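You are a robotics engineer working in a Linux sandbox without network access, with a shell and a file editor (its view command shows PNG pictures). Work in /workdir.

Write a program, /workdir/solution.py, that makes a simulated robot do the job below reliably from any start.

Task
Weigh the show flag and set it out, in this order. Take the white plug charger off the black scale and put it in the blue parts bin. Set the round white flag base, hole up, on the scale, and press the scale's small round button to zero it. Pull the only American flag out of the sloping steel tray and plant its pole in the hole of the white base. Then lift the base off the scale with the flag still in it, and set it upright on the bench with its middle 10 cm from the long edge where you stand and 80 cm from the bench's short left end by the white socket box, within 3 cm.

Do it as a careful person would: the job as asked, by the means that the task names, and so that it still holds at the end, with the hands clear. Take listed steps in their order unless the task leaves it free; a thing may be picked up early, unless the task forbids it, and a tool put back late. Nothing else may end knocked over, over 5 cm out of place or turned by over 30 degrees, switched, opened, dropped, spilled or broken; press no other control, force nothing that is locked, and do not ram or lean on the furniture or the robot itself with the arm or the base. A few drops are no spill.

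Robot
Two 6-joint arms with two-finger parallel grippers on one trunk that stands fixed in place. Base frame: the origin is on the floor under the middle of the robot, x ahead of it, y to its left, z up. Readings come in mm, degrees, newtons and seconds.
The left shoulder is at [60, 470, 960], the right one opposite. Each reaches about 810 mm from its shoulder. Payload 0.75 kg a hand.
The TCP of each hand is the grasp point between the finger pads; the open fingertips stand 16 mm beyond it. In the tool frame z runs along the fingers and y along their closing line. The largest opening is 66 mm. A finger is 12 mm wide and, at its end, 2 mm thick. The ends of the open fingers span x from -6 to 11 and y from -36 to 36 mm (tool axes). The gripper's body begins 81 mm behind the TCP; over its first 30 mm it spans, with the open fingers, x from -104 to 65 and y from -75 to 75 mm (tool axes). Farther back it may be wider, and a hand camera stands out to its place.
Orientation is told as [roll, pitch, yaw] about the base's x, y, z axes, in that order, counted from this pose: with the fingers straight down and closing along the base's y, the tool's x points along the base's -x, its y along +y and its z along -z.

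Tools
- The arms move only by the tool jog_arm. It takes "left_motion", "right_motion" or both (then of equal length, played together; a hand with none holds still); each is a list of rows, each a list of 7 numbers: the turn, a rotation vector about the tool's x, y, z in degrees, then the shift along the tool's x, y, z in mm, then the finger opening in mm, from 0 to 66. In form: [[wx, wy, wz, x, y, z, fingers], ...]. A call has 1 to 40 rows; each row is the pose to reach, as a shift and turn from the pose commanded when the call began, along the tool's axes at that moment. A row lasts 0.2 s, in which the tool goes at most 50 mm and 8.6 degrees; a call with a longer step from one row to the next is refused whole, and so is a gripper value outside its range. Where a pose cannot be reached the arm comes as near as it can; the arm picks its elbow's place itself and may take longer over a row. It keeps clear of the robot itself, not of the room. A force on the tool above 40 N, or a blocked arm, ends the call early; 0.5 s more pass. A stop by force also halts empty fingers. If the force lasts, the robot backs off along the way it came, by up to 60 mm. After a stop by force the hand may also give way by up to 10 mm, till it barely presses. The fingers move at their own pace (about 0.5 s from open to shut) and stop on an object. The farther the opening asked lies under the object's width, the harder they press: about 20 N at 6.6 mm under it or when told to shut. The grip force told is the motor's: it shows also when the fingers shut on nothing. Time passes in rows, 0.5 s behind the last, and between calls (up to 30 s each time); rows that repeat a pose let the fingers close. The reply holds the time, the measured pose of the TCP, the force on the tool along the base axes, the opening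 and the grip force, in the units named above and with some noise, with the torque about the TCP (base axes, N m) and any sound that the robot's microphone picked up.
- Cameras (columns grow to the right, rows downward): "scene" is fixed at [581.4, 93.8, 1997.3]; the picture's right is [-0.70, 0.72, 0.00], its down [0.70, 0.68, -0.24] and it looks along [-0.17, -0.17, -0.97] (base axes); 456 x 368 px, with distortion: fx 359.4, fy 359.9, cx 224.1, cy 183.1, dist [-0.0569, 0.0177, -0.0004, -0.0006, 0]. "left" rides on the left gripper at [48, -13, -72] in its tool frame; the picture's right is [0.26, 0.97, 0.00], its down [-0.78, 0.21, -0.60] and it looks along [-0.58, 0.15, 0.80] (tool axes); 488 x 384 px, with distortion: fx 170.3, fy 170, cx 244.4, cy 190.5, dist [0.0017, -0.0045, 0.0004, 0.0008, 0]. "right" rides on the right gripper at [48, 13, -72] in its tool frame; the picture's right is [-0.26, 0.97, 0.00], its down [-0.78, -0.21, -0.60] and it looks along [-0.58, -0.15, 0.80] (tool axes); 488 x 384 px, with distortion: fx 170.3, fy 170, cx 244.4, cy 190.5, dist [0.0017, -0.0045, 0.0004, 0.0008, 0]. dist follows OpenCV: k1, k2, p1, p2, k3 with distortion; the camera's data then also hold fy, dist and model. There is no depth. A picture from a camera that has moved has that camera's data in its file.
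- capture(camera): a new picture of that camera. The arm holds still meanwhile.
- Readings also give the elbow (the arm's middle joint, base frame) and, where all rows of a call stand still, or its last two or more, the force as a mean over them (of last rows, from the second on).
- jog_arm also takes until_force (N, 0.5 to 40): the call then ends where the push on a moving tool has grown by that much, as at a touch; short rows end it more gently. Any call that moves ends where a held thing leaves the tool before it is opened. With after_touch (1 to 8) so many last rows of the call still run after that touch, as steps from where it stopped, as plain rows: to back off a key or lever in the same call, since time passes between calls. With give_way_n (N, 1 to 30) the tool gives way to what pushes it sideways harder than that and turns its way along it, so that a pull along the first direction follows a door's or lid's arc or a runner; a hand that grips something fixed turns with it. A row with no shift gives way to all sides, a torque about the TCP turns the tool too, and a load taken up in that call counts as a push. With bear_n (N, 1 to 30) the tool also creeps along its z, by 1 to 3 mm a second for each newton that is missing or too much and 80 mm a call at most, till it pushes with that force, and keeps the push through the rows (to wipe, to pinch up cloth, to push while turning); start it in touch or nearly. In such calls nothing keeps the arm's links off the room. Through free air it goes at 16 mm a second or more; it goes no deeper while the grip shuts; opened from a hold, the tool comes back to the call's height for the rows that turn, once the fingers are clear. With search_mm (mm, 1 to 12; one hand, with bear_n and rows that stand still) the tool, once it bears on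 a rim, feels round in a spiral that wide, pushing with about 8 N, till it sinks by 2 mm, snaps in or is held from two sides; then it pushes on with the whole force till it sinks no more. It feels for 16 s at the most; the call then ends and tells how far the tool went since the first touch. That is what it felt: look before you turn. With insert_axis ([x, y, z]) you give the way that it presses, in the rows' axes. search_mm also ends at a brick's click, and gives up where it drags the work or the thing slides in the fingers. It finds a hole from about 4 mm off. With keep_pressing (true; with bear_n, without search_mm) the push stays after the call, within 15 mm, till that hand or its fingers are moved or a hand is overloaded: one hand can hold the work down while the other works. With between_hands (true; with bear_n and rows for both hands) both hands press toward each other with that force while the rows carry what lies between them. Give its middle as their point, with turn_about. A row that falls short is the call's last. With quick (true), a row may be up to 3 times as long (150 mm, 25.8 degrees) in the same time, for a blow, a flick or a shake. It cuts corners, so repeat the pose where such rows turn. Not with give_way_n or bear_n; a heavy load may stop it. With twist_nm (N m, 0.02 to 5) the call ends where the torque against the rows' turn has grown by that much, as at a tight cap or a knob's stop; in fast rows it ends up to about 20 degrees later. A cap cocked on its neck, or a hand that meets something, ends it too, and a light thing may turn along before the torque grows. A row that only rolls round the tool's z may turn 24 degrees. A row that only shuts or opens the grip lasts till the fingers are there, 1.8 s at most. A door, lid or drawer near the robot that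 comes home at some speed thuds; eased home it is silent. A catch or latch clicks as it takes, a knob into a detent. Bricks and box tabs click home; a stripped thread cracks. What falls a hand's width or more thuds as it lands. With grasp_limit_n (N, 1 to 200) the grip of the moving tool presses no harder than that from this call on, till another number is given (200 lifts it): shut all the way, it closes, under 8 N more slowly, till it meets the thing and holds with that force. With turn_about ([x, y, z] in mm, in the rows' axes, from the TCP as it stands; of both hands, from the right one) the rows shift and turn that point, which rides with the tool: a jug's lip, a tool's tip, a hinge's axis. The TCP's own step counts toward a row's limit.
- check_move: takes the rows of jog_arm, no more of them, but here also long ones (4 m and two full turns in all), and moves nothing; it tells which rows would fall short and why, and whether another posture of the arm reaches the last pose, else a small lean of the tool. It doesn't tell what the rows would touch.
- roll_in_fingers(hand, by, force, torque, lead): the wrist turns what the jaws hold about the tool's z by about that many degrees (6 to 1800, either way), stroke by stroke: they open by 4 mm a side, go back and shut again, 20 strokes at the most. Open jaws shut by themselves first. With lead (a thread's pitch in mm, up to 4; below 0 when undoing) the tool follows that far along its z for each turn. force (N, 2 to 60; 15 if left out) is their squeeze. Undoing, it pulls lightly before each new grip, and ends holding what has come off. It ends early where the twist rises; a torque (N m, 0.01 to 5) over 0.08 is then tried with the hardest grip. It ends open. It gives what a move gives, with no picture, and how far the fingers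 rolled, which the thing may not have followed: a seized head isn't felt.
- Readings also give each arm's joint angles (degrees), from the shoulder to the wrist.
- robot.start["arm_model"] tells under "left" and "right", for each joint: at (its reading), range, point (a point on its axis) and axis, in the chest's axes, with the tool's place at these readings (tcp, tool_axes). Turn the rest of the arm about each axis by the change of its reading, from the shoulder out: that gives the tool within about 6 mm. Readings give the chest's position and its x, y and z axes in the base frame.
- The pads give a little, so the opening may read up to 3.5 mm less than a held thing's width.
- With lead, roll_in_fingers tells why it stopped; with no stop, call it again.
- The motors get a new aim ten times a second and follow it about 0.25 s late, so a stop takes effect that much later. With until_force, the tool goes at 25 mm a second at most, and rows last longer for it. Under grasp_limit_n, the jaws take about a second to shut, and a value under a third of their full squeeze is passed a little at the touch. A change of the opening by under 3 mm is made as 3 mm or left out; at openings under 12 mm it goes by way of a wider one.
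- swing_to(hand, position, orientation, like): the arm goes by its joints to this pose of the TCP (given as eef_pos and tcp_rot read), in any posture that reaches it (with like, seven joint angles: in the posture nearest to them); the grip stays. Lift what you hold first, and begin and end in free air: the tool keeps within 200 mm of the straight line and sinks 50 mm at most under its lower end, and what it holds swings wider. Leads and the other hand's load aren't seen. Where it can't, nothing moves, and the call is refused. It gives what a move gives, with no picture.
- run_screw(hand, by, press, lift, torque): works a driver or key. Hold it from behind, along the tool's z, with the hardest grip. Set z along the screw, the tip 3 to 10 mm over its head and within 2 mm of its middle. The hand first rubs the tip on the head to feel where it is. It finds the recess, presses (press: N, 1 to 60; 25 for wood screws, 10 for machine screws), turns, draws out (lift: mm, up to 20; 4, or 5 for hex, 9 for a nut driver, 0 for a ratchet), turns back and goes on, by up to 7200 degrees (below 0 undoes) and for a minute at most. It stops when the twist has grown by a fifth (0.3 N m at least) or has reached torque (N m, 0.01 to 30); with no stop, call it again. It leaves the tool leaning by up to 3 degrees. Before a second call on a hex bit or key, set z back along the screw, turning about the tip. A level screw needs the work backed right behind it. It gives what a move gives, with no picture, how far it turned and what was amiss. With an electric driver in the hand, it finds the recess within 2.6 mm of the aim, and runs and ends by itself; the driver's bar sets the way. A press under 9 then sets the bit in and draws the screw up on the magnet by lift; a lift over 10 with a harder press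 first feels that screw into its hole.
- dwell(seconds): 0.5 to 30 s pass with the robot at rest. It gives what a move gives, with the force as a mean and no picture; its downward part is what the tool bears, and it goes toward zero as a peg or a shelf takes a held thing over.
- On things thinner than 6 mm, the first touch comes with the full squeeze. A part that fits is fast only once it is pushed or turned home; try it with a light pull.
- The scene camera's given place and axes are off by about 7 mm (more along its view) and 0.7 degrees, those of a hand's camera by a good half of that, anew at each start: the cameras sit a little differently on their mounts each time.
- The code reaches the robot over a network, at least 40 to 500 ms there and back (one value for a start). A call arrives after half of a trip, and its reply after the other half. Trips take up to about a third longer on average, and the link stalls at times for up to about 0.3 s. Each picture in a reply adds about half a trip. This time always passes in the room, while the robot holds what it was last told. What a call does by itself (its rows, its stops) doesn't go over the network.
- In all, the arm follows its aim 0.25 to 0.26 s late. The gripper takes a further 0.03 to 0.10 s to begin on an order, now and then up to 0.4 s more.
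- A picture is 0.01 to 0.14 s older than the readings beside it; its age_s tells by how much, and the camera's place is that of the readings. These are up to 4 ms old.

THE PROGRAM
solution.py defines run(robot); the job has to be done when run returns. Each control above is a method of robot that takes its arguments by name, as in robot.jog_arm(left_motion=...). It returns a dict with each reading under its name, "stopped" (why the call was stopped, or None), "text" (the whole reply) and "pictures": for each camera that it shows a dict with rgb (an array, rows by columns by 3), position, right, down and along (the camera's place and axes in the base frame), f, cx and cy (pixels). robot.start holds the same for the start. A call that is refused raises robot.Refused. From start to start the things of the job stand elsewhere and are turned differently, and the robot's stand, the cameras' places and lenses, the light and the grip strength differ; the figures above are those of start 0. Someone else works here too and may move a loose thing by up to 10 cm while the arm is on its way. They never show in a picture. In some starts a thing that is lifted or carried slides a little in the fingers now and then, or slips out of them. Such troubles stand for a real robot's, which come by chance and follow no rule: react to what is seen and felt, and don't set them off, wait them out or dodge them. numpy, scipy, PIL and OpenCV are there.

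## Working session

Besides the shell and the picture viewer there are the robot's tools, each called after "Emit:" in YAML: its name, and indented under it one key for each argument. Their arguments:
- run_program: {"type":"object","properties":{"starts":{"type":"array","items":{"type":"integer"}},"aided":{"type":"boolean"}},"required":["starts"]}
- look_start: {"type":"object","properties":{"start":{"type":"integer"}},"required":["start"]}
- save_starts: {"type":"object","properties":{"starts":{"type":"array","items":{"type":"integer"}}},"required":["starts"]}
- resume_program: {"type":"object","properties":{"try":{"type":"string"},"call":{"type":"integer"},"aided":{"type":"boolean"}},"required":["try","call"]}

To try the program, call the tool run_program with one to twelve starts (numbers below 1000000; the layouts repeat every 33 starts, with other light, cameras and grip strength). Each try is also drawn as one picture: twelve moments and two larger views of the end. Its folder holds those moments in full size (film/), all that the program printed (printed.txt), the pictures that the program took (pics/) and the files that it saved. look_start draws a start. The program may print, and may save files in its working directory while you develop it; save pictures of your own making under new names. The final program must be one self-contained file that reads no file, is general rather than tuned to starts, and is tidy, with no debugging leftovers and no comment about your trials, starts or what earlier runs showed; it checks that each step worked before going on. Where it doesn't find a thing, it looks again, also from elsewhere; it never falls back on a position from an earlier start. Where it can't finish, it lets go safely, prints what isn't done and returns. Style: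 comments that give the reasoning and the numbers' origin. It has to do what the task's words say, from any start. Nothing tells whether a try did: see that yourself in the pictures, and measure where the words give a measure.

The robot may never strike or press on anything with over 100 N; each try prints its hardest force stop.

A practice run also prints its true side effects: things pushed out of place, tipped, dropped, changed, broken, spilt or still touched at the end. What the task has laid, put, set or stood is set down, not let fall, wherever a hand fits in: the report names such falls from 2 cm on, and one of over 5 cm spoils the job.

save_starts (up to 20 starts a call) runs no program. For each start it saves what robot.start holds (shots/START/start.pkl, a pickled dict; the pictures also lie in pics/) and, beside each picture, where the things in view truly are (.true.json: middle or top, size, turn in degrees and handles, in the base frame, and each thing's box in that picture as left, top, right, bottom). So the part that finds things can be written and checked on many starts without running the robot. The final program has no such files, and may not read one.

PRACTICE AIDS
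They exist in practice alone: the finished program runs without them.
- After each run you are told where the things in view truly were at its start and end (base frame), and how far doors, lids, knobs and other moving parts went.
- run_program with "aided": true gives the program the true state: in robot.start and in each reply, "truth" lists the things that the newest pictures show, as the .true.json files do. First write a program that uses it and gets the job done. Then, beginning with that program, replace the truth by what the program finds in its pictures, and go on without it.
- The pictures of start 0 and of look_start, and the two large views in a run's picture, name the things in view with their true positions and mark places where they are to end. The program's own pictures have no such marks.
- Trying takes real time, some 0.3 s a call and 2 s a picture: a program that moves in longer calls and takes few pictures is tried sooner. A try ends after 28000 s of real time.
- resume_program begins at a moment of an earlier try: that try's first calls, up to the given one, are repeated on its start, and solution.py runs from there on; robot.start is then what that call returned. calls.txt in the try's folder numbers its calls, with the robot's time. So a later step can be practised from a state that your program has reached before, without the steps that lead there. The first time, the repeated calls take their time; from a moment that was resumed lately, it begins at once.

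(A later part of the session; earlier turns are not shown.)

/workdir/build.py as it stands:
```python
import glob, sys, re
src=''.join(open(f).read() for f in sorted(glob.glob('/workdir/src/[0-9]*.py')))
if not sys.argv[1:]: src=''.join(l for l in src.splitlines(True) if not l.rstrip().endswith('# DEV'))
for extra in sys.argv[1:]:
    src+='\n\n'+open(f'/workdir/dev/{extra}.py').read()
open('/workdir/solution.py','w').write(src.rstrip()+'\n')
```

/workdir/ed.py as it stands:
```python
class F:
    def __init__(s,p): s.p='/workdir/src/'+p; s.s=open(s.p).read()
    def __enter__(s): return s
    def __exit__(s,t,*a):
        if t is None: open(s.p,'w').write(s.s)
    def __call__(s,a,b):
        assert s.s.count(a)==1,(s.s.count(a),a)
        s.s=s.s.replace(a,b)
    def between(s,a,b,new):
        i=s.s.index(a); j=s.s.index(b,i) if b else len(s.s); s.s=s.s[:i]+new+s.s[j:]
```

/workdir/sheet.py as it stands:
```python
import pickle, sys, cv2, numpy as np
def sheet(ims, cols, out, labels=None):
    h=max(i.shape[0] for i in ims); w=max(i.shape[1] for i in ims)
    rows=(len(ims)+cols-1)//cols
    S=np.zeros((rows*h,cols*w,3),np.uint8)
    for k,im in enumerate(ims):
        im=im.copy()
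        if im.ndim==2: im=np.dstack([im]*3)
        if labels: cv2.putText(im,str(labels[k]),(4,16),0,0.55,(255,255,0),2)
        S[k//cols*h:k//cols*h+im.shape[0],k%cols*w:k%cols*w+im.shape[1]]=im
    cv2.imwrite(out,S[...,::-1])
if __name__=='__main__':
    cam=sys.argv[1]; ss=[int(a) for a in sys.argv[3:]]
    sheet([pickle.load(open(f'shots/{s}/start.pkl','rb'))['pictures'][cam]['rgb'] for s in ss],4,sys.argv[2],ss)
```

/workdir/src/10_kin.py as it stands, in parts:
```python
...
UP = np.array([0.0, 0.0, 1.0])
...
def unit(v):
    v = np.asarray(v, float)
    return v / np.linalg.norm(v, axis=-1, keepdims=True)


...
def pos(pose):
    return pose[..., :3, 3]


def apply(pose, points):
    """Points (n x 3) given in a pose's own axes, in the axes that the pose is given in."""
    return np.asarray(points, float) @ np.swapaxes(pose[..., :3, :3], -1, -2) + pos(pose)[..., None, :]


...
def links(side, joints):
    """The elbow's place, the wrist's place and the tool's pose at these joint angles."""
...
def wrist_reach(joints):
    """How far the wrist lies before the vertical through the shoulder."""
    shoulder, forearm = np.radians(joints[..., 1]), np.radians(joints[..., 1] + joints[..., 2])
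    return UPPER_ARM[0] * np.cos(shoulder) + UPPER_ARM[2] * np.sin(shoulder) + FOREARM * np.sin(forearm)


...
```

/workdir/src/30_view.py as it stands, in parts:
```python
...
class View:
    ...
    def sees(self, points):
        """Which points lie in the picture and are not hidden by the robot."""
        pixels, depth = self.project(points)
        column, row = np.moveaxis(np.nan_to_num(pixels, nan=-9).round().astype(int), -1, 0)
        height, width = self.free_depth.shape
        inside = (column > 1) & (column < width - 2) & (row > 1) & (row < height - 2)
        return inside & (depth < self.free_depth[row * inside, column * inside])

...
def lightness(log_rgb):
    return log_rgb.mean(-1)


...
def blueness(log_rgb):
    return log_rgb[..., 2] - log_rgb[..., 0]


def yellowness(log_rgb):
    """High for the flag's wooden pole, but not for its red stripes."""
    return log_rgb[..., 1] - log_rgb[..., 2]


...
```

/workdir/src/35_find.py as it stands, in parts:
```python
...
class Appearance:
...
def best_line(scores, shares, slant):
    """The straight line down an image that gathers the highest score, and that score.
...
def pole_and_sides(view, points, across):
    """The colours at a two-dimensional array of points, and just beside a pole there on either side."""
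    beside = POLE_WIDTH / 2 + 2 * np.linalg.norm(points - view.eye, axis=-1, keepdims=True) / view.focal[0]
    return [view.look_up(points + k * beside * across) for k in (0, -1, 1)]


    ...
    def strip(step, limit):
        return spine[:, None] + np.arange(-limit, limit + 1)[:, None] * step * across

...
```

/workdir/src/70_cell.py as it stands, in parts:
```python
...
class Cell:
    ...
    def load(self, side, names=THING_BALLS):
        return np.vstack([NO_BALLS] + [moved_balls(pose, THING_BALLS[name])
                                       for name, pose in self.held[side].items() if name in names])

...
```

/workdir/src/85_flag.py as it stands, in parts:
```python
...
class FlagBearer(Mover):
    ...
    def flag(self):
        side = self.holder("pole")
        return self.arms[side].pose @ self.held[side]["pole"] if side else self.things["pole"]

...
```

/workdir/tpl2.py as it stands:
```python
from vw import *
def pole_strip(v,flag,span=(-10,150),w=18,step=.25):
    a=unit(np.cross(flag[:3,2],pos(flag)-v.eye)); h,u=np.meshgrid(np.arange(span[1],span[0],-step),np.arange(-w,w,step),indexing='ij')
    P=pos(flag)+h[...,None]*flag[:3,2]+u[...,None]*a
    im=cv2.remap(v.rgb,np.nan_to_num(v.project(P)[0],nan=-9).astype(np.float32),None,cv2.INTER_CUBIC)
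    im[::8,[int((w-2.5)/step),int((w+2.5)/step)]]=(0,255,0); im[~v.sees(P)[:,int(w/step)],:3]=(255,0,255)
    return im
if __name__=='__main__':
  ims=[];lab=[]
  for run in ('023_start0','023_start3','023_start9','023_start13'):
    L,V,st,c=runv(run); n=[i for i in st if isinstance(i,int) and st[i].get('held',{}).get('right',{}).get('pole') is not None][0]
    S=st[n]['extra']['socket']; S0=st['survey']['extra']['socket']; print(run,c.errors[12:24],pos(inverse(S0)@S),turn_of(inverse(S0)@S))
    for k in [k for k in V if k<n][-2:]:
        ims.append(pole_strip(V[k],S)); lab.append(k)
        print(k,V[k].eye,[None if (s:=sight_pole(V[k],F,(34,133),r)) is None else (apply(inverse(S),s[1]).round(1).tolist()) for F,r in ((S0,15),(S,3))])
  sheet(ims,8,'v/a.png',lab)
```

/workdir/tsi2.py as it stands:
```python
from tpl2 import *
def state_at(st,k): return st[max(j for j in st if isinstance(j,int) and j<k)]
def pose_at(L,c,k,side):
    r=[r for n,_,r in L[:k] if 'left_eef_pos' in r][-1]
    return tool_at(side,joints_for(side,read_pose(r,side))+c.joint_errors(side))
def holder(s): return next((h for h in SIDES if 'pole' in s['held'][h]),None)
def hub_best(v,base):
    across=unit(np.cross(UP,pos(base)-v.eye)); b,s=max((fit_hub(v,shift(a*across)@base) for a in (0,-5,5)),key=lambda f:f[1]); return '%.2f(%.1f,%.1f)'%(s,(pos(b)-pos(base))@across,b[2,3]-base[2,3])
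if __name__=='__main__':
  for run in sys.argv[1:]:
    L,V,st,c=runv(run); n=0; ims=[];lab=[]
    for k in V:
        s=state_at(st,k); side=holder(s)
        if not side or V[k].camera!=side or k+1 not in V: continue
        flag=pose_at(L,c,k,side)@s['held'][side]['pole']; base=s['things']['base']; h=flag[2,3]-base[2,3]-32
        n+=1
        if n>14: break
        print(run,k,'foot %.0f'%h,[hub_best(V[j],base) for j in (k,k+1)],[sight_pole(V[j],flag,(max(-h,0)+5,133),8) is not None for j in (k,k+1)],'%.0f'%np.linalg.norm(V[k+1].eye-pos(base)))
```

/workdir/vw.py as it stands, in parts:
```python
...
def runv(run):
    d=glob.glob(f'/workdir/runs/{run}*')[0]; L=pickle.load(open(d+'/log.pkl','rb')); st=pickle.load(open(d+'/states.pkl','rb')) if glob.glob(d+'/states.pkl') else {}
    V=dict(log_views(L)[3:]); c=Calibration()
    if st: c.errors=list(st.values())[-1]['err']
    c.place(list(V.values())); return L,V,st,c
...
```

View /workdir/v/a.png

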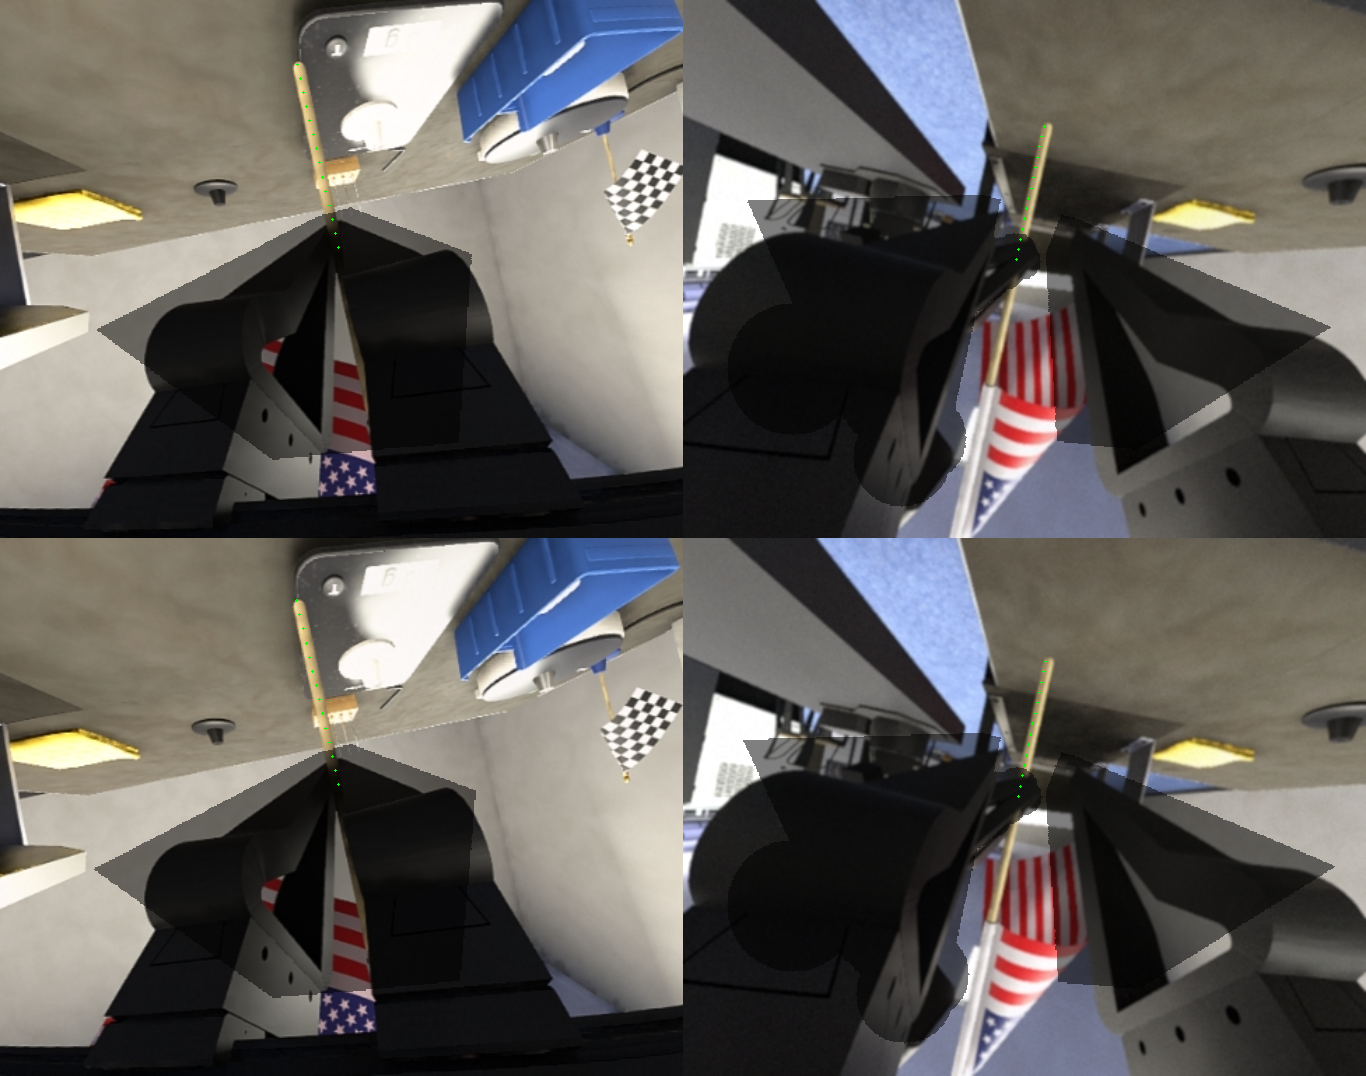

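```bash
cd /workdir && export OMP_NUM_THREADS=1 && cat > tpy.py <<'E'
from tsi2 import *
def cases(runs):
    out=[]
    for run in runs:
        L,V,st,c=runv(run); n=0
        for k in V:
            if k-1 not in st or V[k].camera=='scene': continue
            s=st[k-1]; side=holder(s)
            if side: flag=pose_at(L,c,k,side)@s['held'][side]['pole']
            elif 'pole' in s['things']: flag=s['things']['pole']
            else: continue
            if np.linalg.norm(V[k].eye-apply(flag,[60*UP])[0])>300: continue
            if side and 'base' in s['held'][side]: continue
            lo=34 if not side else 5+max(0,s['things']['base'][2,3]+32-flag[2,3])*(np.linalg.norm((pos(flag)-pos(s['things']['base']))[:2])<15)
            hs=np.arange(lo,(90 if not side and s['extra']['socket'] is None else 125),2.); hs=hs[V[k].sees(apply(flag,hs[:,None]*UP))]
            if len(hs)<6: continue
            if side and flag[2,3]<870:
                n+=1
                if n>6: continue
            spine=apply(flag,hs[:,None]*UP); across=unit(np.cross(flag[:3,2],spine[0]-V[k].eye))
            P=spine[:,None]+np.arange(-40,41)[:,None]*.7*across
            out.append((run,k,side,V[k].camera,hs,pole_and_sides(V[k],P,across),np.linalg.norm(V[k].eye-spine[0])))
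    return out
if __name__=='__main__':
    pickle.dump(cases(sys.argv[1:]),open('/tmp/polecases.pkl','wb'))
E
python tpy.py 024_start0 024_start9 024_start3 026_start3 026_start10 026_start11 026_start13 026_start16 026_start18
cat > tpy2.py <<'E'
from S import *
cs=pickle.load(open('/tmp/polecases.pkl','rb'))
def old(m,a,b): return np.clip((yellowness(m)-np.maximum(yellowness(a),yellowness(b)))/.12,0,1)
def mk(w,cap=.5,t=.12):
    def f(m,a,b):
        d=[yellowness(m-s)+w*np.clip(lightness(m-s),0,cap) for s in (a,b)]
        return np.clip(np.minimum(*d)/t,0,1)
    return f
def mk2(w,t=.12):
    def f(m,a,b):
        d=[np.minimum(yellowness(m-s),-blueness(m-s))+w*np.clip(lightness(m-s),0,.5) for s in (a,b)]
        return np.clip(np.minimum(*d)/t,0,1)
    return f
F=dict(old=old,l1=mk(.1),l2=mk(.2),l2t=mk(.2,.5,.16),b2=mk2(.2))
R=[]
for run,k,side,cam,hs,cols,dist in cs:
    sh=(hs-hs[0])/np.ptp(hs); row=[]
    for n,f in F.items():
        S_=f(*cols); ln,t=best_line(S_[:,40-11:40+12],sh,.2*np.ptp(hs))
        neg=max(best_line(S_[:,c-9:c+10],sh,.2*np.ptp(hs))[1] for c in (9,71))
        row+=[t,neg]
    R.append(row)
    if row[0]<.62 or max(row[1::2])>.4: print(run,k,side,cam,'%.0f'%dist,len(hs),np.round(row,2))
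R=np.array(R); print(len(R)); print(np.percentile(R,[0,3,10,50,90,97,100],axis=0))
E
python tpy2.py
```

```text
024_start0 171 right left 145 54 [0.59 0.06 0.7  0.07 0.79 0.09 0.74 0.07 0.61 0.05]
024_start0 189 left right 238 43 [0.62 0.03 0.62 0.05 0.63 0.05 0.61 0.04 0.63 0.05]
024_start0 200 left left 102 12 [0.99 0.34 1.   0.35 1.   0.42 1.   0.35 0.17 0.26]
024_start0 226 None left 134 28 [0.6  0.11 0.62 0.14 0.64 0.18 0.55 0.15 0.59 0.09]
024_start9 149 right right 103 15 [0.98 0.19 0.99 0.21 1.   0.41 1.   0.32 1.   0.33]
024_start3 204 left right 172 25 [0.56 0.04 0.56 0.05 0.58 0.08 0.55 0.06 0.57 0.06]
026_start3 191 left right 164 9 [1.   0.2  1.   0.31 1.   0.41 1.   0.31 1.   0.41]
026_start11 227 right right 114 15 [0.56 0.12 0.6  0.13 0.67 0.14 0.6  0.1  0.62 0.11]
026_start13 165 right left 228 40 [0.62 0.21 0.7  0.22 0.72 0.22 0.7  0.22 0.72 0.22]
026_start16 195 left left 101 15 [0.8  0.21 0.8  0.33 0.81 0.41 0.78 0.34 0.78 0.16]
026_start18 179 right left 167 32 [0.61 0.12 0.62 0.13 0.64 0.14 0.59 0.13 0.62 0.11]
026_start18 191 right left 171 28 [0.49 0.06 0.5  0.09 0.52 0.11 0.48 0.09 0.5  0.07]
116
[[0.49 0.01 0.5  0.01 0.52 0.02 0.48 0.01 0.17 0.01]
 [0.6  0.02 0.62 0.02 0.64 0.02 0.6  0.02 0.55 0.01]
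 [0.64 0.03 0.7  0.03 0.72 0.04 0.69 0.03 0.65 0.03]
 [0.97 0.08 0.99 0.1  1.   0.12 0.99 0.09 0.98 0.09]
 [1.   0.18 1.   0.21 1.   0.22 1.   0.2  1.   0.18]
 [1.   0.21 1.   0.28 1.   0.4  1.   0.32 1.   0.25]
 [1.   0.34 1.   0.35 1.   0.42 1.   0.35 1.   0.41]]
```

```bash
cd /workdir && export OMP_NUM_THREADS=1 && cat >> tpy2.py <<'E'
print('low span')
for run,k,side,cam,hs,cols,dist in cs:
    m=hs<68
    if m.sum()<6 or not side or cam==side: continue
    hs=hs[m]; cols=[c[m] for c in cols]; sh=(hs-hs[0])/np.ptp(hs)
    row=[best_line(f(*cols)[:,40-11:40+12],sh,.2*np.ptp(hs))[1] for f in F.values()]
    if row[0]<.7:
        j=np.round(best_line(F['l2'](*cols)[:,29:52],sh,.2*np.ptp(hs))[0]).astype(int)+40; i=np.arange(len(hs)); d=cols[0][i,j]-(cols[1][i,j]+cols[2][i,j])/2
        print(run,k,cam,'%.0f'%dist,np.round(row,2),'dy %.2f dl %.2f'%(np.nanmedian(yellowness(d)),np.nanmedian(lightness(d))))
E
python tpy2.py | sed -n '/low span/,$p'
```

```text
low span
024_start0 201 right 237 [0.52 0.54 0.55 0.52 0.55] dy 0.08 dl 0.03
024_start9 170 left 231 [0.47 0.49 0.52 0.48 0.49] dy 0.09 dl 0.02
024_start3 204 right 172 [0.36 0.36 0.4  0.35 0.39] dy 0.09 dl 0.25
026_start10 202 right 152 [0.33 0.34 0.35 0.31 0.34] dy 0.02 dl -0.03
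026_start11 239 left 274 [0.42 0.44 0.47 0.43 0.46] dy 0.08 dl 0.29
026_start11 253 left 275 [0.25 0.25 0.26 0.2  0.19] dy 0.03 dl -0.11
026_start13 155 left 226 [0.62 0.64 0.64 0.63 0.64] dy 0.13 dl 0.30
026_start13 165 left 228 [0.54 0.56 0.56 0.56 0.56] dy 0.12 dl 0.33
026_start13 173 left 228 [0.57 0.59 0.63 0.6  0.63] dy 0.09 dl 0.40
026_start16 173 left 156 [0.47 0.75 0.94 0.84 0.91] dy 0.08 dl 1.16
026_start16 182 left 155 [0.48 0.78 0.98 0.87 0.91] dy 0.09 dl 1.18
026_start18 179 left 167 [0.65 0.67 0.7  0.66 0.68] dy 0.15 dl 0.14
026_start18 191 left 171 [0.55 0.57 0.58 0.55 0.56] dy 0.08 dl 0.01
```

```bash
cd /workdir && python - <<'E'
from ed import F
with F('35_find.py') as r:
    r.between("    # First by its colour, then finely","    spine = spine + 0.7",'''    # First roughly, as yellower and mostly lighter than what is beside it; then finely by its two edges.
    middle, *sides = pole_and_sides(view, strip(0.7, int(search / 0.7)), across)
    contrast = yellowness(middle - sides) + 0.2 * np.clip(lightness(middle - sides), 0, 0.5)
    columns, share = best_line(np.clip(contrast.min(0) / 0.14, 0, 1), shares, 0.2 * np.ptp(heights))
    if share < 0.42:        # chance lines score about 0.1, and seldom over 0.3
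        return None
''')
E
python build.py state log; python -c "
from S import *
print(wrist_reach(np.array([[10,-38,95,0,100,0.]])), links('left',[0,-38,95,0,100,0.])[1])"
```

```text
[113.83] [ 173.83  470.   1396.46]
```

Emit:
run_program:
  starts: [20,26,28,23,17,27,1,2]
  aided: true

```text
start 20: the program ran to its end; ended at 656 s after 310 calls; force stops 0; side effects: none; picture: runs/027_start20/film.png
truly, at the start (base frame, mm): plug charger middle [619.0, 170.0, 820.0], turned 90.0 degrees; parts bin middle [662.0, 305.0, 822.0], turned -96.0 degrees; flag desk stand middle [549.0, -69.0, 806.0], turned -29.0 degrees; kitchen scale pan top [647.0, 150.0, 808.0], turned -90.0 degrees; small american flag middle [589.0, -330.0, 1082.0], turned -57.0 degrees; white stand's hole top [549.0, -69.0, 797.0], turned -29.0 degrees; demo bench top [760.0, 110.0, 790.0], turned 90.0 degrees; flag cloth middle [550.0, -378.0, 1110.0], its own corners [[591.0, -336.0, 1093.0], [513.0, -411.0, 1035.0], [478.0, -347.0, 1094.0], [590.0, -360.0, 1191.0]], 41% lying open; degreaser spray middle [460.0, 700.0, 925.0], turned -70.0 degrees; sponge bowl middle [460.0, 525.0, 815.0], turned 90.0 degrees
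truly, at the end (base frame, mm): plug charger middle [656.0, 304.0, 811.0], turned 118.0 degrees; parts bin middle [665.0, 309.0, 822.0], turned -98.0 degrees; flag desk stand middle [484.0, -4.0, 806.0], turned 2.0 degrees; kitchen scale pan top [647.0, 150.0, 808.0], turned -90.0 degrees; kitchen scale tare button middle [543.0, 95.0, 809.0], slid to -0.0 (shut 0.0, open 2.0); small american flag middle [489.0, -9.0, 937.0], turned 35.0 degrees; white stand's hole top [484.0, -4.0, 797.0], turned 2.0 degrees; demo bench top [760.0, 110.0, 790.0], turned 90.0 degrees; degreaser spray middle [460.0, 700.0, 925.0], turned -70.0 degrees
truly, parts that move: kitchen scale tare button slides from 0 (shut) to 2 (open) mm: -0 at the start, -0 to 2 on the way, -0 at the end; degreaser spray trigger turns from 0 (shut) to 20 (open) degrees: -0 at the start, -0 to -0 on the way, -0 at the end; turntable plate turns from 0 (shut) to 360 (open) degrees: 0.4 at the start, 0.4 to 0.4 on the way, 0.4 at the end
== [62] survey
white 1938
== [82] charger_to_bin
== [100] base_to_scale
   [107] heard: click
zero 0.8594113
== [112] zero_scale
 pull 0! pull 0!! pull 1 pull 8! pull 9 pull 14 pull 19 pull 22 pull 26 pull 29   foot 1 -0.2   foot 1 0.8
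   sight base [-1.63  0.25] foot [-0.58 -1.49] rise -1.0 hi 0.2 dist 198 cross -86  0.2 0.9/-0.0>0.2
   sight base [ 0.99 -1.1 ] foot [ 0.4  -0.21] rise 1.3 hi -0.1 dist 198 cross -84  1.1 -1.4/1.1>1.0
   sight base [0.05 0.38] foot [-0.52  0.28] rise -0.1 hi -0.2 dist 198 cross -84  0.7 -0.5/1.2>1.1
   sight base [0.22 0.36] foot [ 0.3  -0.46] rise 0.1 hi 0.1 dist 199 cross -84  0.7 -0.5/2.0>1.1
   sight base [-0.51  0.03] foot [-0.52 -0.34] rise 2.0 hi 0.2 dist 198 cross -86  0.8 0.2/3.5>3.2
   sight base [ 0.67 -1.26] foot [-0.05 -0.32] rise 2.3 hi -0.1 dist 197 cross -84  0.9 0.5/5.9>5.5
   sight base [-1.83  0.24] foot [-0.12  0.1 ] rise -0.8 hi -0.1 dist 196 cross -85  1.9 0.1/4.8>4.8
   sight base [-0.75 -0.36] foot [0.04 0.69] rise -4.5 hi 0.2 dist 196 cross -86  0.7 -1.0/0.2>0.1
   sight base [ 0.57 -0.89] foot [ 0.39 -0.35] rise 1.8 hi -0.0 dist 195 cross -86  -0.5 -1.9/2.6>2.2   look_for base

   sight base [ 0.64 -0.13] foot [-0.09  0.02] rise -1.1 hi -0.2 dist 200 cross -87  0.6 0.2/1.3>0.8
   sight base [-1.03  0.45] foot [-0.52 -0.25] rise 4.1 hi 0.1 dist 199 cross -88  0.2 -0.7/5.1>4.8
   sight base [-0.3  -0.48] foot [ 0.07 -0.52] rise 1.1 hi 0.1 dist 198 cross -87  0.9 -0.3/6.0>6.0
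   sight base [ 0.73 -0.88] foot [-0.41  0.67] rise -4.8 hi 0.4 dist 198 cross -86  0.3 -0.1/1.3>1.2
   sight base [ 0.94 -2.1 ] foot [ 0.43 -0.25] rise 1.9 hi -0.2 dist 197 cross -87  -0.0 -1.3/2.9>2.8
   sight base [-0.14  0.87] foot [ 0.48 -0.09] rise -2.4 hi 0.1 dist 198 cross -88  -0.7 -0.9/-3.4>-7.4  -0.4 -1.7/-12.8>-12.9  -0.2 -0.3/-15.0>-15.6  0.1 -1.8/-16.0>-16.7  0.8 -1.6/-18.1>-18.8
   deep 1 [array([-2.37, -0.37, 19.42]), array([-1.22, -0.19, 19.95])]
== [279] plant_flag
goal miss [2.36 0.87 0.  ]
== [307] set_out
The job is done.
calls 310 pics 85 cpu 19

start 26: the program ran to its end; ended at 754 s after 460 calls; force stops 0; side effects: none; picture: runs/027_start26/film.png
truly, at the start (base frame, mm): plug charger middle [530.0, 230.0, 820.0], turned 90.0 degrees; parts bin middle [480.0, 360.0, 822.0], turned -90.0 degrees; flag desk stand middle [480.0, 20.0, 806.0], turned -23.0 degrees; kitchen scale pan top [558.0, 210.0, 808.0], turned -90.0 degrees; kitchen scale tare button middle [454.0, 155.0, 809.0], slid to -0.0 (shut 0.0, open 2.0); small american flag middle [589.0, -330.0, 1082.0], turned -57.0 degrees; white stand's hole top [480.0, 20.0, 797.0], turned -23.0 degrees; demo bench top [760.0, 110.0, 790.0], turned 90.0 degrees; flag cloth middle [550.0, -378.0, 1110.0], its own corners [[591.0, -336.0, 1093.0], [513.0, -411.0, 1035.0], [478.0, -347.0, 1094.0], [590.0, -360.0, 1191.0]], 41% lying open; locating pin middle [574.0, -468.0, 951.0], turned 90.0 degrees; locating pin middle [574.0, -500.0, 943.0], turned 90.0 degrees; locating pin middle [574.0, -516.0, 939.0], turned 90.0 degrees; locating pin middle [607.0, -404.0, 968.0], turned 90.0 degrees; sponge bowl middle [460.0, 525.0, 815.0], turned 90.0 degrees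; degreaser spray middle [460.0, 700.0, 925.0], turned -70.0 degrees; bolt middle [480.0, 375.0, 803.0], turned 0.0 degrees
truly, at the end (base frame, mm): plug charger middle [481.0, 364.0, 815.0], turned 99.0 degrees; parts bin middle [480.0, 360.0, 822.0], turned -90.0 degrees; flag desk stand middle [490.0, -3.0, 806.0], turned 3.0 degrees; kitchen scale pan top [558.0, 210.0, 808.0], turned -90.0 degrees; kitchen scale tare button middle [454.0, 155.0, 809.0], slid to -0.0 (shut 0.0, open 2.0); small american flag middle [494.0, -1.0, 937.0], turned 68.0 degrees; white stand's hole top [490.0, -3.0, 797.0], turned 3.0 degrees; demo bench top [760.0, 110.0, 790.0], turned 90.0 degrees; degreaser spray middle [460.0, 700.0, 925.0], turned -70.0 degrees
truly, parts that move: kitchen scale tare button slides from 0 (shut) to 2 (open) mm: -0 at the start, -0 to 2 on the way, -0 at the end; degreaser spray trigger turns from 0 (shut) to 20 (open) degrees: -0 at the start, -0 to -0 on the way, -0 at the end; turntable plate turns from 0 (shut) to 360 (open) degrees: 0.3 at the start, 0.3 to 0.3 on the way, 0.3 at the end
09] rise -0.1 hi -0.1 dist 170 cross -79  0.0 1.1/4.4>4.2
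   sight base [-0.03 -0.01] foot [0.02 0.02] rise -0.3 hi -0.3 dist 170 cross -79  0.3 0.7/0.3>-0.0
   sight base [ 0.35 -0.55] foot [-0.08  0.45] rise 0.3 hi -0.4 dist 170 cross -78  1.0 0.5/1.1>0.1
   sight base [-0.13 -0.14] foot [-0.06 -0.75] rise 0.3 hi -0.5 dist 170 cross -78  1.1 0.6/7.7>7.4   look_for base

   sight base [1.92 1.92] foot [-0.24  0.33] rise -0.1 hi -0.6 dist 174 cross -78  1.6 -0.9/0.2>0.1
   sight base [-0.71 -0.12] foot [0.16 0.39] rise -0.1 hi -0.0 dist 173 cross -77  0.6 -0.9/0.0>0.3
   sight base [ 1.17 -0.1 ] foot [ 0.65 -0.48] rise -0.1 hi 0.0 dist 174 cross -77  0.5 -1.4/0.2>-0.1
   sight base [1.17 0.59] foot [-0.39  0.01] rise 0.1 hi -0.2 dist 175 cross -75  1.0 0.2/-0.0>-0.1
   sight base [ 0.14 -1.21] foot [-0.35 -0.55] rise -0.2 hi 0.1 dist 174 cross -76  -1.1 1.2/-0.1>-0.3
   sight base [ 2.51 -1.58] foot [0.16 0.12] rise 0.7 hi -0.3 dist 175 cross -75  0.9 0.3/0.4>0.4
   sight base [-0.06 -0.43] foot [0.72 0.25] rise -0.4 hi -0.2 dist 175 cross -74  0.7 -1.0/0.2>0.2
   sight base [0.17 0.16] foot [-0.09 -0.09] rise -0.3 hi -0.3 dist 175 cross -75  0.7 -0.7/2.2>1.3
   sight base [-0.06  0.07] foot [-0.61  0.09] rise 0.1 hi -0.2 dist 175 cross -74  0.5 -1.0/-0.1>-0.1   look_for base

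   sight base [1.61 1.53] foot [ 0.12 -0.6 ] rise 0.0 hi -0.1 dist 175 cross -91  1.1 0.8/0.0>-0.0
   sight base [ 0.12 -0.67] foot [0.6 0.4] rise -0.1 hi 0.0 dist 174 cross -89  0.1 1.3/0.2>-0.1
   sight base [ 0.05 -0.01] foot [-0.1  -0.37] rise 0.7 hi -0.3 dist 174 cross -90  1.0 0.3/1.0>0.6
   sight base [-0.16 -0.33] foot [0.17 0.08] rise -0.9 hi -0.1 dist 174 cross -89  -0.0 0.5/-0.5>-0.4
   sight base [ 0.56 -0.47] foot [-0.02 -0.06] rise 0.6 hi -0.2 dist 174 cross -89  0.2 -0.4/-3.0>-5.3  0.6 -1.6/-20.6>-23.0
   deep 2 [array([-2.47,  7.36, 24.2 ]), array([-1.84,  8.06, 23.45])]

   sight base [-0.15  1.76] foot [ 0.13 -0.14] rise -0.6 hi 0.1 dist 175 cross -89  -1.1 -0.6/-4.1>-7.8  0.4 -0.9/-20.8>-23.8
   deep 2 [array([-2.82, 11.52, 25.11]), array([-2.73, 12.47, 24.47])]

   sight base [-1.64 -0.49] foot [ 0.29 -0.03] rise 0.1 hi -0.1 dist 174 cross -90  1.1 -0.5/-0.1>-0.3
   sight base [-0.1  -0.93] foot [-0.08 -0.41] rise 0.1 hi -0.6 dist 173 cross -90  0.1 -0.2/-4.1>-6.8  0.8 -1.5/-18.8>-22.6
   deep 1 [array([-0.68,  0.2 , 23.23]), array([-0.1 ,  0.17, 22.78])]
== [433] plant_flag
goal miss [-1.72 -0.24 -0.  ]
== [457] set_out
The job is done.
calls 460 pics 112 cpu 23

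start 28: the program ran to its end; ended at 450 s after 214 calls; force stops 0; side effects: none; picture: runs/027_start28/film.png
truly, at the start (base frame, mm): plug charger middle [594.0, -180.0, 820.0], turned 90.0 degrees; parts bin middle [505.0, -38.0, 822.0], turned 96.0 degrees; flag desk stand middle [581.0, -366.0, 806.0], turned 173.0 degrees; kitchen scale pan top [622.0, -200.0, 808.0], turned -90.0 degrees; small american flag middle [539.0, -680.0, 1082.0], turned -57.0 degrees; white stand's hole top [581.0, -366.0, 797.0], turned 173.0 degrees; demo bench top [710.0, -240.0, 790.0], turned 90.0 degrees; degreaser spray middle [410.0, 350.0, 925.0], turned -70.0 degrees; lid middle [400.0, 670.0, 818.0], turned 100.0 degrees; flag cloth middle [500.0, -728.0, 1110.0], its own corners [[541.0, -686.0, 1093.0], [463.0, -761.0, 1035.0], [428.0, -697.0, 1094.0], [540.0, -710.0, 1191.0]], 41% lying open; display turntable plug middle [605.0, 379.0, 880.0], turned 0.0 degrees
truly, at the end (base frame, mm): plug charger middle [493.0, -29.0, 811.0], turned 91.0 degrees; parts bin middle [503.0, -39.0, 822.0], turned 96.0 degrees; flag desk stand middle [436.0, -362.0, 806.0], turned 108.0 degrees; kitchen scale pan top [622.0, -200.0, 808.0], turned -90.0 degrees; kitchen scale tare button middle [518.0, -255.0, 809.0], slid to -0.0 (shut 0.0, open 2.0); small american flag middle [433.0, -368.0, 937.0], turned -40.0 degrees; white stand's hole top [436.0, -362.0, 797.0], turned 108.0 degrees; demo bench top [710.0, -240.0, 790.0], turned 90.0 degrees; flag cloth middle [405.0, -409.0, 969.0], its own corners [[436.0, -371.0, 949.0], [380.0, -454.0, 896.0], [337.0, -383.0, 940.0], [433.0, -376.0, 1050.0]], 48% lying open; degreaser spray middle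 [410.0, 350.0, 925.0], turned -70.0 degrees
truly, parts that move: kitchen scale tare button slides from 0 (shut) to 2 (open) mm: -0 at the start, -0 to 2 on the way, -0 at the end; turntable plate turns from 0 (shut) to 360 (open) degrees: 0.3 at the start, 0.3 to 0.3 on the way, 0.3 at the end; degreaser spray trigger turns from 0 (shut) to 20 (open) degrees: -0 at the start, -0 to -0 on the way, -0 at the end
== [60] survey
white 1906
== [84] charger_to_bin
   look_for base
Setback: the base has been moved.
== [115] base_to_scale
   [123] heard: click
zero 0.21051672
zero 0.7395905
== [130] zero_scale
 pull 0 pull 6 pull 13 pull 20 pull 26   foot 1 1.5   foot 1 -2.1
   sight base [-1.08 -1.25] foot [-0.59 -1.35] rise 1.9 hi -0.9 dist 288 cross 90  0.1 -1.1/0.5>0.4
   sight base [0.91 0.64] foot [0.47 0.48] rise 0.4 hi -1.4 dist 289 cross 89  -0.3 -1.3/1.9>1.0
   sight base [0.1  0.56] foot [-0.66 -0.66] rise -0.6 hi -0.9 dist 288 cross 89  0.0 0.4/-3.3>-6.4  -0.1 -0.8/-16.7>-22.1
   deep 1 [array([ 1.75,  1.64, 22.36]), array([ 0.89,  1.19, 23.38])]
== [189] plant_flag
goal miss [-0.36 -3.54  0.  ]
== [211] set_out
The job is done.
calls 214 pics 64 cpu 15

start 23: the program ran to its end; ended at 503 s after 222 calls; force stops 0; side effects: none; picture: runs/027_start23/film.png
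truly, at the start (base frame, mm): plug charger middle [525.0, -80.0, 820.0], turned 90.0 degrees; parts bin middle [499.0, 96.0, 822.0], turned 11.0 degrees; flag desk stand middle [633.0, -308.0, 806.0], turned -5.0 degrees; kitchen scale pan top [553.0, -100.0, 808.0], turned -90.0 degrees; kitchen scale tare button middle [449.0, -155.0, 809.0], slid to -0.0 (shut 0.0, open 2.0); small american flag middle [539.0, -580.0, 1082.0], turned -57.0 degrees; white stand's hole top [633.0, -308.0, 797.0], turned -5.0 degrees; demo bench top [710.0, -140.0, 790.0], turned 90.0 degrees; degreaser spray trigger middle [397.0, 484.0, 1015.0], turned to -0.0 degrees (shut 0.0, open 20.0); degreaser spray middle [410.0, 450.0, 925.0], turned -70.0 degrees; flag cloth middle [500.0, -628.0, 1110.0], its own corners [[541.0, -586.0, 1093.0], [463.0, -661.0, 1035.0], [428.0, -597.0, 1094.0], [540.0, -610.0, 1191.0]], 41% lying open; display turntable plug middle [605.0, 479.0, 880.0], turned 0.0 degrees; sponge bowl middle [410.0, 275.0, 815.0], turned 90.0 degrees
truly, at the end (base frame, mm): plug charger middle [509.0, 109.0, 809.0], turned 19.0 degrees; parts bin middle [499.0, 96.0, 822.0], turned 11.0 degrees; flag desk stand middle [435.0, -255.0, 806.0], turned -16.0 degrees; kitchen scale pan top [553.0, -100.0, 808.0], turned -90.0 degrees; kitchen scale tare button middle [449.0, -155.0, 809.0], slid to -0.0 (shut 0.0, open 2.0); small american flag middle [438.0, -260.0, 937.0], turned 26.0 degrees; white stand's hole top [435.0, -255.0, 797.0], turned -16.0 degrees; demo bench top [710.0, -140.0, 790.0], turned 90.0 degrees; degreaser spray middle [410.0, 450.0, 925.0], turned -70.0 degrees; flag cloth middle [463.0, -303.0, 969.0], its own corners [[442.0, -259.0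, 949.0], [493.0, -343.0, 895.0], [410.0, -353.0, 939.0], [445.0, -265.0, 1051.0]], 48% lying open
truly, parts that move: kitchen scale tare button slides from 0 (shut) to 2 (open) mm: -0 at the start, -0 to 2 on the way, -0 at the end; degreaser spray trigger turns from 0 (shut) to 20 (open) degrees: -0 at the start, -0 to -0 on the way, -0 at the end; turntable plate turns from 0 (shut) to 360 (open) degrees: 0.3 at the start, 0.3 to 0.3 on the way, 0.3 at the end
== [56] survey
white 1551
== [99] charger_to_bin
== [121] base_to_scale
   [131] heard: click
zero 0.39994407
zero 0.8830089
== [138] zero_scale
 pull 0 pull 7 pull 13 pull 21 pull 28   foot 1 -0.4   foot 1 -2.9
   sight base [0.51 0.36] foot [-3.   -0.02] rise 1.4 hi 0.7 dist 211 cross 79  -0.5 1.1/-4.5>-7.5  1.1 -0.2/-18.1>-24.5
   deep 2 [array([ 3.01, -5.02, 24.69]), array([ 2.66, -6.27, 25.33])]

   sight base [-2.08 -0.08] foot [ 0.39 -0.16] rise 0.4 hi 0.2 dist 210 cross 80  0.2 -1.2/-1.0>-5.3  1.1 -1.1/-18.0>-24.0
   deep 2 [array([-1.36, -1.26, 24.21]), array([-1.72, -1.83, 24.9 ])]
== [198] plant_flag
goal miss [0.38 1.07 0.  ]
== [219] set_out
The job is done.
calls 222 pics 61 cpu 17

start 17: the program ran to its end; ended at 578 s after 274 calls; force stops 0; side effects: none; picture: runs/027_start17/film.png
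truly, at the start (base frame, mm): plug charger middle [598.0, 70.0, 820.0], turned 90.0 degrees; parts bin middle [455.0, 221.0, 822.0], turned 103.0 degrees; flag desk stand middle [617.0, -126.0, 806.0], turned -108.0 degrees; kitchen scale pan top [626.0, 50.0, 808.0], turned -90.0 degrees; kitchen scale tare button middle [522.0, -5.0, 809.0], slid to -0.0 (shut 0.0, open 2.0); small american flag middle [589.0, -430.0, 1082.0], turned -57.0 degrees; white stand's hole top [617.0, -126.0, 797.0], turned -108.0 degrees; demo bench top [760.0, 10.0, 790.0], turned 90.0 degrees; degreaser spray trigger middle [447.0, 634.0, 1015.0], turned to -0.0 degrees (shut 0.0, open 20.0); degreaser spray middle [460.0, 600.0, 925.0], turned -70.0 degrees; sponge bowl middle [460.0, 425.0, 815.0], turned 90.0 degrees; washer middle [426.0, 237.0, 795.0], turned -167.0 degrees
truly, at the end (base frame, mm): plug charger middle [445.0, 228.0, 812.0], turned 175.0 degrees; parts bin middle [454.0, 224.0, 822.0], turned 102.0 degrees; flag desk stand middle [559.0, -62.0, 816.0], turned -136.0 degrees; kitchen scale pan top [626.0, 50.0, 808.0], turned -90.0 degrees; kitchen scale tare button middle [522.0, -5.0, 809.0], slid to -0.0 (shut 0.0, open 2.0); small american flag middle [559.0, -108.0, 939.0], turned -11.0 degrees; white stand's hole top [559.0, -60.0, 808.0], turned -136.0 degrees; demo bench top [760.0, 10.0, 790.0], turned 90.0 degrees
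truly, parts that move: kitchen scale tare button slides from 0 (shut) to 2 (open) mm: -0 at the start, -0 to 2 on the way, -0 at the end; degreaser spray trigger turns from 0 (shut) to 20 (open) degrees: -0 at the start, -0 to -0 on the way, -0 at the end; turntable plate turns from 0 (shut) to 360 (open) degrees: 0.3 at the start, 0.3 to 0.3 on the way, 0.3 at the end
== [60] survey
white 1864
== [79] charger_to_bin
== [100] base_to_scale
   [107] heard: click
zero 0.05643056
zero 0.8343912
== [115] zero_scale
 pull 0 pull 5 pull 10 pull 17 pull 23 pull 31   foot 1 -0.6   foot 1 0.5
   sight base [-0.77 -0.15] foot [ 0.01 -0.05] rise 0.9 hi -0.5 dist 156 cross 89  1.0 -0.3/1.3>1.4
   sight base [-0.02  2.58] foot [ 0.   -0.13] rise -0.2 hi -0.4 dist 154 cross 91  -0.9 -0.5/1.4>0.9
   sight base [-0.43 -0.67] foot [-0.13 -0.11] rise -0.3 hi -0.3 dist 154 cross 90  -0.7 -0.2/0.5>0.9
   sight base [-0.2  0.1] foot [-0.21  0.21] rise -0.1 hi 0.0 dist 154 cross 89  -0.1 -0.1/0.9>0.7
   sight base [-0.44  0.76] foot [-0.01 -0.17] rise 0.4 hi 0.0 dist 153 cross 90  0.2 -0.0/0.9>0.9
   sight base [0.88 0.51] foot [-0.16 -0.7 ] rise 0.1 hi -1.8 dist 153 cross 91  -0.5 -0.6/-1.5>-7.0  -0.8 -0.3/-20.2>-22.9
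   deep 2 [array([-0.42, -1.72, 23.29]), array([ 0.24, -0.79, 22.82])]
== [195] plant_flag
   [210] STOP stopped in row 10 (left hand): the held thing left the tool; the commanded pose is now the measured one
Setback: left arm: stopped in row 10 (left hand): the held thing left the tool; the commanded pose is now the measured one.
   look_for base
Setback: the base is not to be seen.
   look_for base
Setback: the base is not to be seen.
   look_for base
Setback: the base is not to be seen.
   look_for base
Setback: the base is not to be seen.
   look_for base
Setback: the base is not to be seen.
Not done: setting the base with the flag at its place on the bench.
calls 274 pics 89 cpu 17

start 27: the program ran to its end; ended at 559 s after 272 calls; force stops 0; side effects: none; picture: runs/027_start27/film.png
truly, at the start (base frame, mm): plug charger middle [530.0, 120.0, 820.0], turned 90.0 degrees; parts bin middle [476.0, 249.0, 822.0], turned 88.0 degrees; flag desk stand middle [564.0, -164.0, 806.0], turned 27.0 degrees; kitchen scale pan top [558.0, 100.0, 808.0], turned -90.0 degrees; kitchen scale tare button middle [454.0, 45.0, 809.0], slid to -0.0 (shut 0.0, open 2.0); small american flag middle [589.0, -430.0, 1082.0], turned -57.0 degrees; white stand's hole top [564.0, -164.0, 797.0], turned 27.0 degrees; demo bench top [760.0, 10.0, 790.0], turned 90.0 degrees; degreaser spray middle [460.0, 600.0, 925.0], turned -70.0 degrees; flag cloth middle [550.0, -478.0, 1110.0], its own corners [[591.0, -436.0, 1093.0], [513.0, -511.0, 1035.0], [478.0, -447.0, 1094.0], [590.0, -460.0, 1191.0]], 41% lying open; sponge bowl middle [460.0, 425.0, 815.0], turned 90.0 degrees; washer middle [452.0, 272.0, 795.0], turned 178.0 degrees
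truly, at the end (base frame, mm): plug charger middle [476.0, 261.0, 814.0], turned 86.0 degrees; parts bin middle [476.0, 249.0, 822.0], turned 88.0 degrees; flag desk stand middle [486.0, -106.0, 806.0], turned 68.0 degrees; kitchen scale pan top [558.0, 100.0, 808.0], turned -90.0 degrees; small american flag middle [488.0, -112.0, 937.0], turned 12.0 degrees; white stand's hole top [486.0, -106.0, 797.0], turned 68.0 degrees; demo bench top [760.0, 10.0, 790.0], turned 90.0 degrees
truly, parts that move: kitchen scale tare button slides from 0 (shut) to 2 (open) mm: -0 at the start, -0 to 2 on the way, -0 at the end; degreaser spray trigger turns from 0 (shut) to 20 (open) degrees: -0 at the start, -0 to -0 on the way, -0 at the end; turntable plate turns from 0 (shut) to 360 (open) degrees: 0.3 at the start, 0.3 to 0.3 on the way, 0.3 at the end
== [59] survey
white 2105
== [80] charger_to_bin
== [104] base_to_scale
   [113] heard: click
zero 0.8621178
== [118] zero_scale
 pull -0 pull 6 pull 14 pull 22   foot 1 0.6   foot 1 1.6
   sight base [-1.39  0.85] foot [2.01 0.39] rise -1.2 hi -0.3 dist 159 cross 97  1.0 0.2/2.1>1.5
   sight base [0.13 0.6 ] foot [ 0.5  -0.56] rise -0.1 hi -0.3 dist 158 cross 96  -0.1 -0.1/7.5>6.6
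   sight base [-0.05  0.13] foot [-0.4   0.11] rise -0.8 hi 0.4 dist 158 cross 96  -1.5 0.7/0.4>0.4
   sight base [ 0.48 -0.  ] foot [0.1  0.09] rise 0.5 hi 0.1 dist 158 cross 93  -0.0 1.5/12.0>12.3
   sight base [0.03 0.4 ] foot [-0.19  0.3 ] rise -0.5 hi 0.1 dist 157 cross 95  -1.8 -1.5/0.3>0.4
   sight base [0.99 1.49] foot [-0.36 -0.44] rise 0.6 hi -0.0 dist 157 cross 94  -1.5 0.2/1.0>0.9
   sight base [1.05 1.13] foot [0.15 0.31] rise -0.1 hi -0.3 dist 156 cross 94  0.0 0.3/8.2>8.8
   sight base [ 0.14 -0.38] foot [ 0.19 -0.39] rise -0.3 hi -0.1 dist 156 cross 95  -0.4 -2.0/0.2>0.5
   sight base [0.35 1.2 ] foot [-0.3   0.11] rise -0.9 hi -0.5 dist 155 cross 95  -0.9 -2.1/2.8>2.1   look_for base

   sight base [-0.81  0.36] foot [0.19 0.37] rise 1.1 hi 0.0 dist 179 cross 81  -0.6 -1.1/8.0>7.2
   sight base [0.13 0.14] foot [-0.27  0.12] rise 0.0 hi 0.0 dist 179 cross 82  -0.6 0.3/-1.2>-5.4  -0.5 -0.3/-19.8>-23.3  0.6 1.4/-21.1>-23.5
   deep 2 [array([-0.1 , -1.96, 24.18]), array([ 0.41, -1.5 , 23.25])]
== [246] plant_flag
goal miss [ 1.1  -2.23  0.  ]
== [269] set_out
The job is done.
calls 272 pics 75 cpu 16

start 1: the program ran to its end; ended at 441 s after 191 calls; force stops 0; side effects: none; picture: runs/027_start1/film.png
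truly, at the start (base frame, mm): plug charger middle [480.0, 86.0, 820.0], turned 90.0 degrees; parts bin middle [430.0, 216.0, 822.0], turned -90.0 degrees; flag desk stand middle [555.0, -126.0, 806.0], turned -102.0 degrees; kitchen scale pan top [508.0, 66.0, 808.0], turned -90.0 degrees; kitchen scale tare button middle [404.0, 11.0, 809.0], slid to -0.0 (shut 0.0, open 2.0); small american flag middle [539.0, -480.0, 1082.0], turned -57.0 degrees; white stand's hole top [555.0, -126.0, 797.0], turned -102.0 degrees; demo bench top [710.0, -40.0, 790.0], turned 90.0 degrees; degreaser spray trigger middle [397.0, 584.0, 1015.0], turned to -0.0 degrees (shut 0.0, open 20.0); degreaser spray middle [410.0, 550.0, 925.0], turned -70.0 degrees; sponge bowl middle [410.0, 375.0, 815.0], turned 90.0 degrees; flag cloth middle [500.0, -528.0, 1110.0], its own corners [[541.0, -486.0, 1093.0], [463.0, -561.0, 1035.0], [428.0, -497.0, 1094.0], [540.0, -510.0, 1191.0]], 41% lying open; display turntable plug middle [605.0, 579.0, 880.0], turned 0.0 degrees; bolt middle [430.0, 231.0, 803.0], turned 0.0 degrees
truly, at the end (base frame, mm): plug charger middle [438.0, 221.0, 815.0], turned 78.0 degrees; parts bin middle [430.0, 216.0, 822.0], turned -90.0 degrees; flag desk stand middle [437.0, -150.0, 806.0], turned -94.0 degrees; kitchen scale pan top [508.0, 66.0, 808.0], turned -90.0 degrees; kitchen scale tare button middle [404.0, 11.0, 809.0], slid to -0.0 (shut 0.0, open 2.0); small american flag middle [441.0, -155.0, 937.0], turned 24.0 degrees; white stand's hole top [437.0, -150.0, 797.0], turned -94.0 degrees; demo bench top [710.0, -40.0, 790.0], turned 90.0 degrees; degreaser spray middle [410.0, 550.0, 925.0], turned -70.0 degrees; flag cloth middle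 [465.0, -198.0, 969.0], its own corners [[446.0, -154.0, 949.0], [493.0, -240.0, 895.0], [410.0, -246.0, 939.0], [449.0, -159.0, 1050.0]], 48% lying open
truly, parts that move: kitchen scale tare button slides from 0 (shut) to 2 (open) mm: -0 at the start, -0 to 2 on the way, -0 at the end; degreaser spray trigger turns from 0 (shut) to 20 (open) degrees: -0 at the start, -0 to -0 on the way, -0 at the end; turntable plate turns from 0 (shut) to 360 (open) degrees: 0.3 at the start, 0.3 to 0.3 on the way, 0.3 at the end
== [61] survey
white 2040
== [80] charger_to_bin
== [100] base_to_scale
   [109] heard: click
zero 0.8028168
== [114] zero_scale
 pull 0 pull 9 pull 18 pull 26   foot 1 0.0   foot 1 -0.4
   sight base [ 0.05 -0.11] foot [2.63 0.71] rise -0.7 hi -0.7 dist 158 cross 88  -0.8 0.3/0.4>0.5
   sight base [0.43 0.69] foot [-0.54 -0.23] rise -0.3 hi -0.6 dist 157 cross 89  0.2 0.5/-1.6>-7.0  -0.1 -0.1/-20.2>-23.7
   deep 2 [array([-0.25, -0.88, 22.7 ]), array([ 0.93, -0.97, 21.94])]
== [170] plant_flag
goal miss [0.26 4.67 0.  ]
== [188] set_out
The job is done.
calls 191 pics 56 cpu 14

start 2: the program ran to its end; ended at 465 s after 196 calls; force stops 0; side effects: none; picture: runs/027_start2/film.png
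truly, at the start (base frame, mm): plug charger middle [446.0, 120.0, 820.0], turned 90.0 degrees; parts bin middle [390.0, 308.0, 822.0], turned 102.0 degrees; flag desk stand middle [622.0, -69.0, 806.0], turned 126.0 degrees; kitchen scale pan top [474.0, 100.0, 808.0], turned -90.0 degrees; kitchen scale tare button middle [370.0, 45.0, 809.0], slid to -0.0 (shut 0.0, open 2.0); small american flag middle [539.0, -380.0, 1082.0], turned -57.0 degrees; white stand's hole top [622.0, -69.0, 797.0], turned 126.0 degrees; demo bench top [710.0, 60.0, 790.0], turned 90.0 degrees; flag cloth middle [500.0, -428.0, 1110.0], its own corners [[541.0, -386.0, 1093.0], [463.0, -461.0, 1035.0], [428.0, -397.0, 1094.0], [540.0, -410.0, 1191.0]], 41% lying open; degreaser spray middle [410.0, 650.0, 925.0], turned -70.0 degrees; sponge bowl middle [410.0, 475.0, 815.0], turned 90.0 degrees; washer middle [361.0, 324.0, 795.0], turned -168.0 degrees; nut middle [405.0, 334.0, 798.0], turned -168.0 degrees; bolt middle [393.0, 293.0, 803.0], turned -168.0 degrees
truly, at the end (base frame, mm): plug charger middle [387.0, 321.0, 814.0], turned 99.0 degrees; parts bin middle [390.0, 308.0, 822.0], turned 102.0 degrees; flag desk stand middle [435.0, -51.0, 806.0], turned -141.0 degrees; kitchen scale pan top [474.0, 100.0, 808.0], turned -90.0 degrees; kitchen scale tare button middle [370.0, 45.0, 809.0], slid to -0.0 (shut 0.0, open 2.0); small american flag middle [436.0, -45.0, 937.0], turned 144.0 degrees; white stand's hole top [435.0, -51.0, 797.0], turned -141.0 degrees; demo bench top [710.0, 60.0, 790.0], turned 90.0 degrees; degreaser spray middle [410.0, 650.0, 925.0], turned -70.0 degrees; sponge bowl middle [410.0, 475.0, 815.0], turned 90.0 degrees
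truly, parts that move: kitchen scale tare button slides from 0 (shut) to 2 (open) mm: -0 at the start, -0 to 2 on the way, -0 at the end; degreaser spray trigger turns from 0 (shut) to 20 (open) degrees: -0 at the start, -0 to -0 on the way, -0 at the end; turntable plate turns from 0 (shut) to 360 (open) degrees: 0.3 at the start, 0.3 to 0.3 on the way, 0.3 at the end
== [61] survey
white 1901
== [81] charger_to_bin
== [103] base_to_scale
   [115] heard: click
zero 0.8874552
== [120] zero_scale
 pull 0 pull 6 pull 11 pull 19 pull 26   foot 1 -2.4   foot 1 0.2
   sight base [-1.18 -0.52] foot [-0.03 -0.47] rise 0.9 hi -0.2 dist 153 cross 87  0.3 -0.1/-0.7>-5.2  0.5 -0.2/-21.3>-23.9
   deep 2 [array([-0.16, -1.64, 23.93]), array([ 1.16, -1.73, 23.35])]
== [168] plant_flag
goal miss [-0.59  1.49 -0.  ]
== [192] set_out
The job is done.
calls 196 pics 54 cpu 16
```

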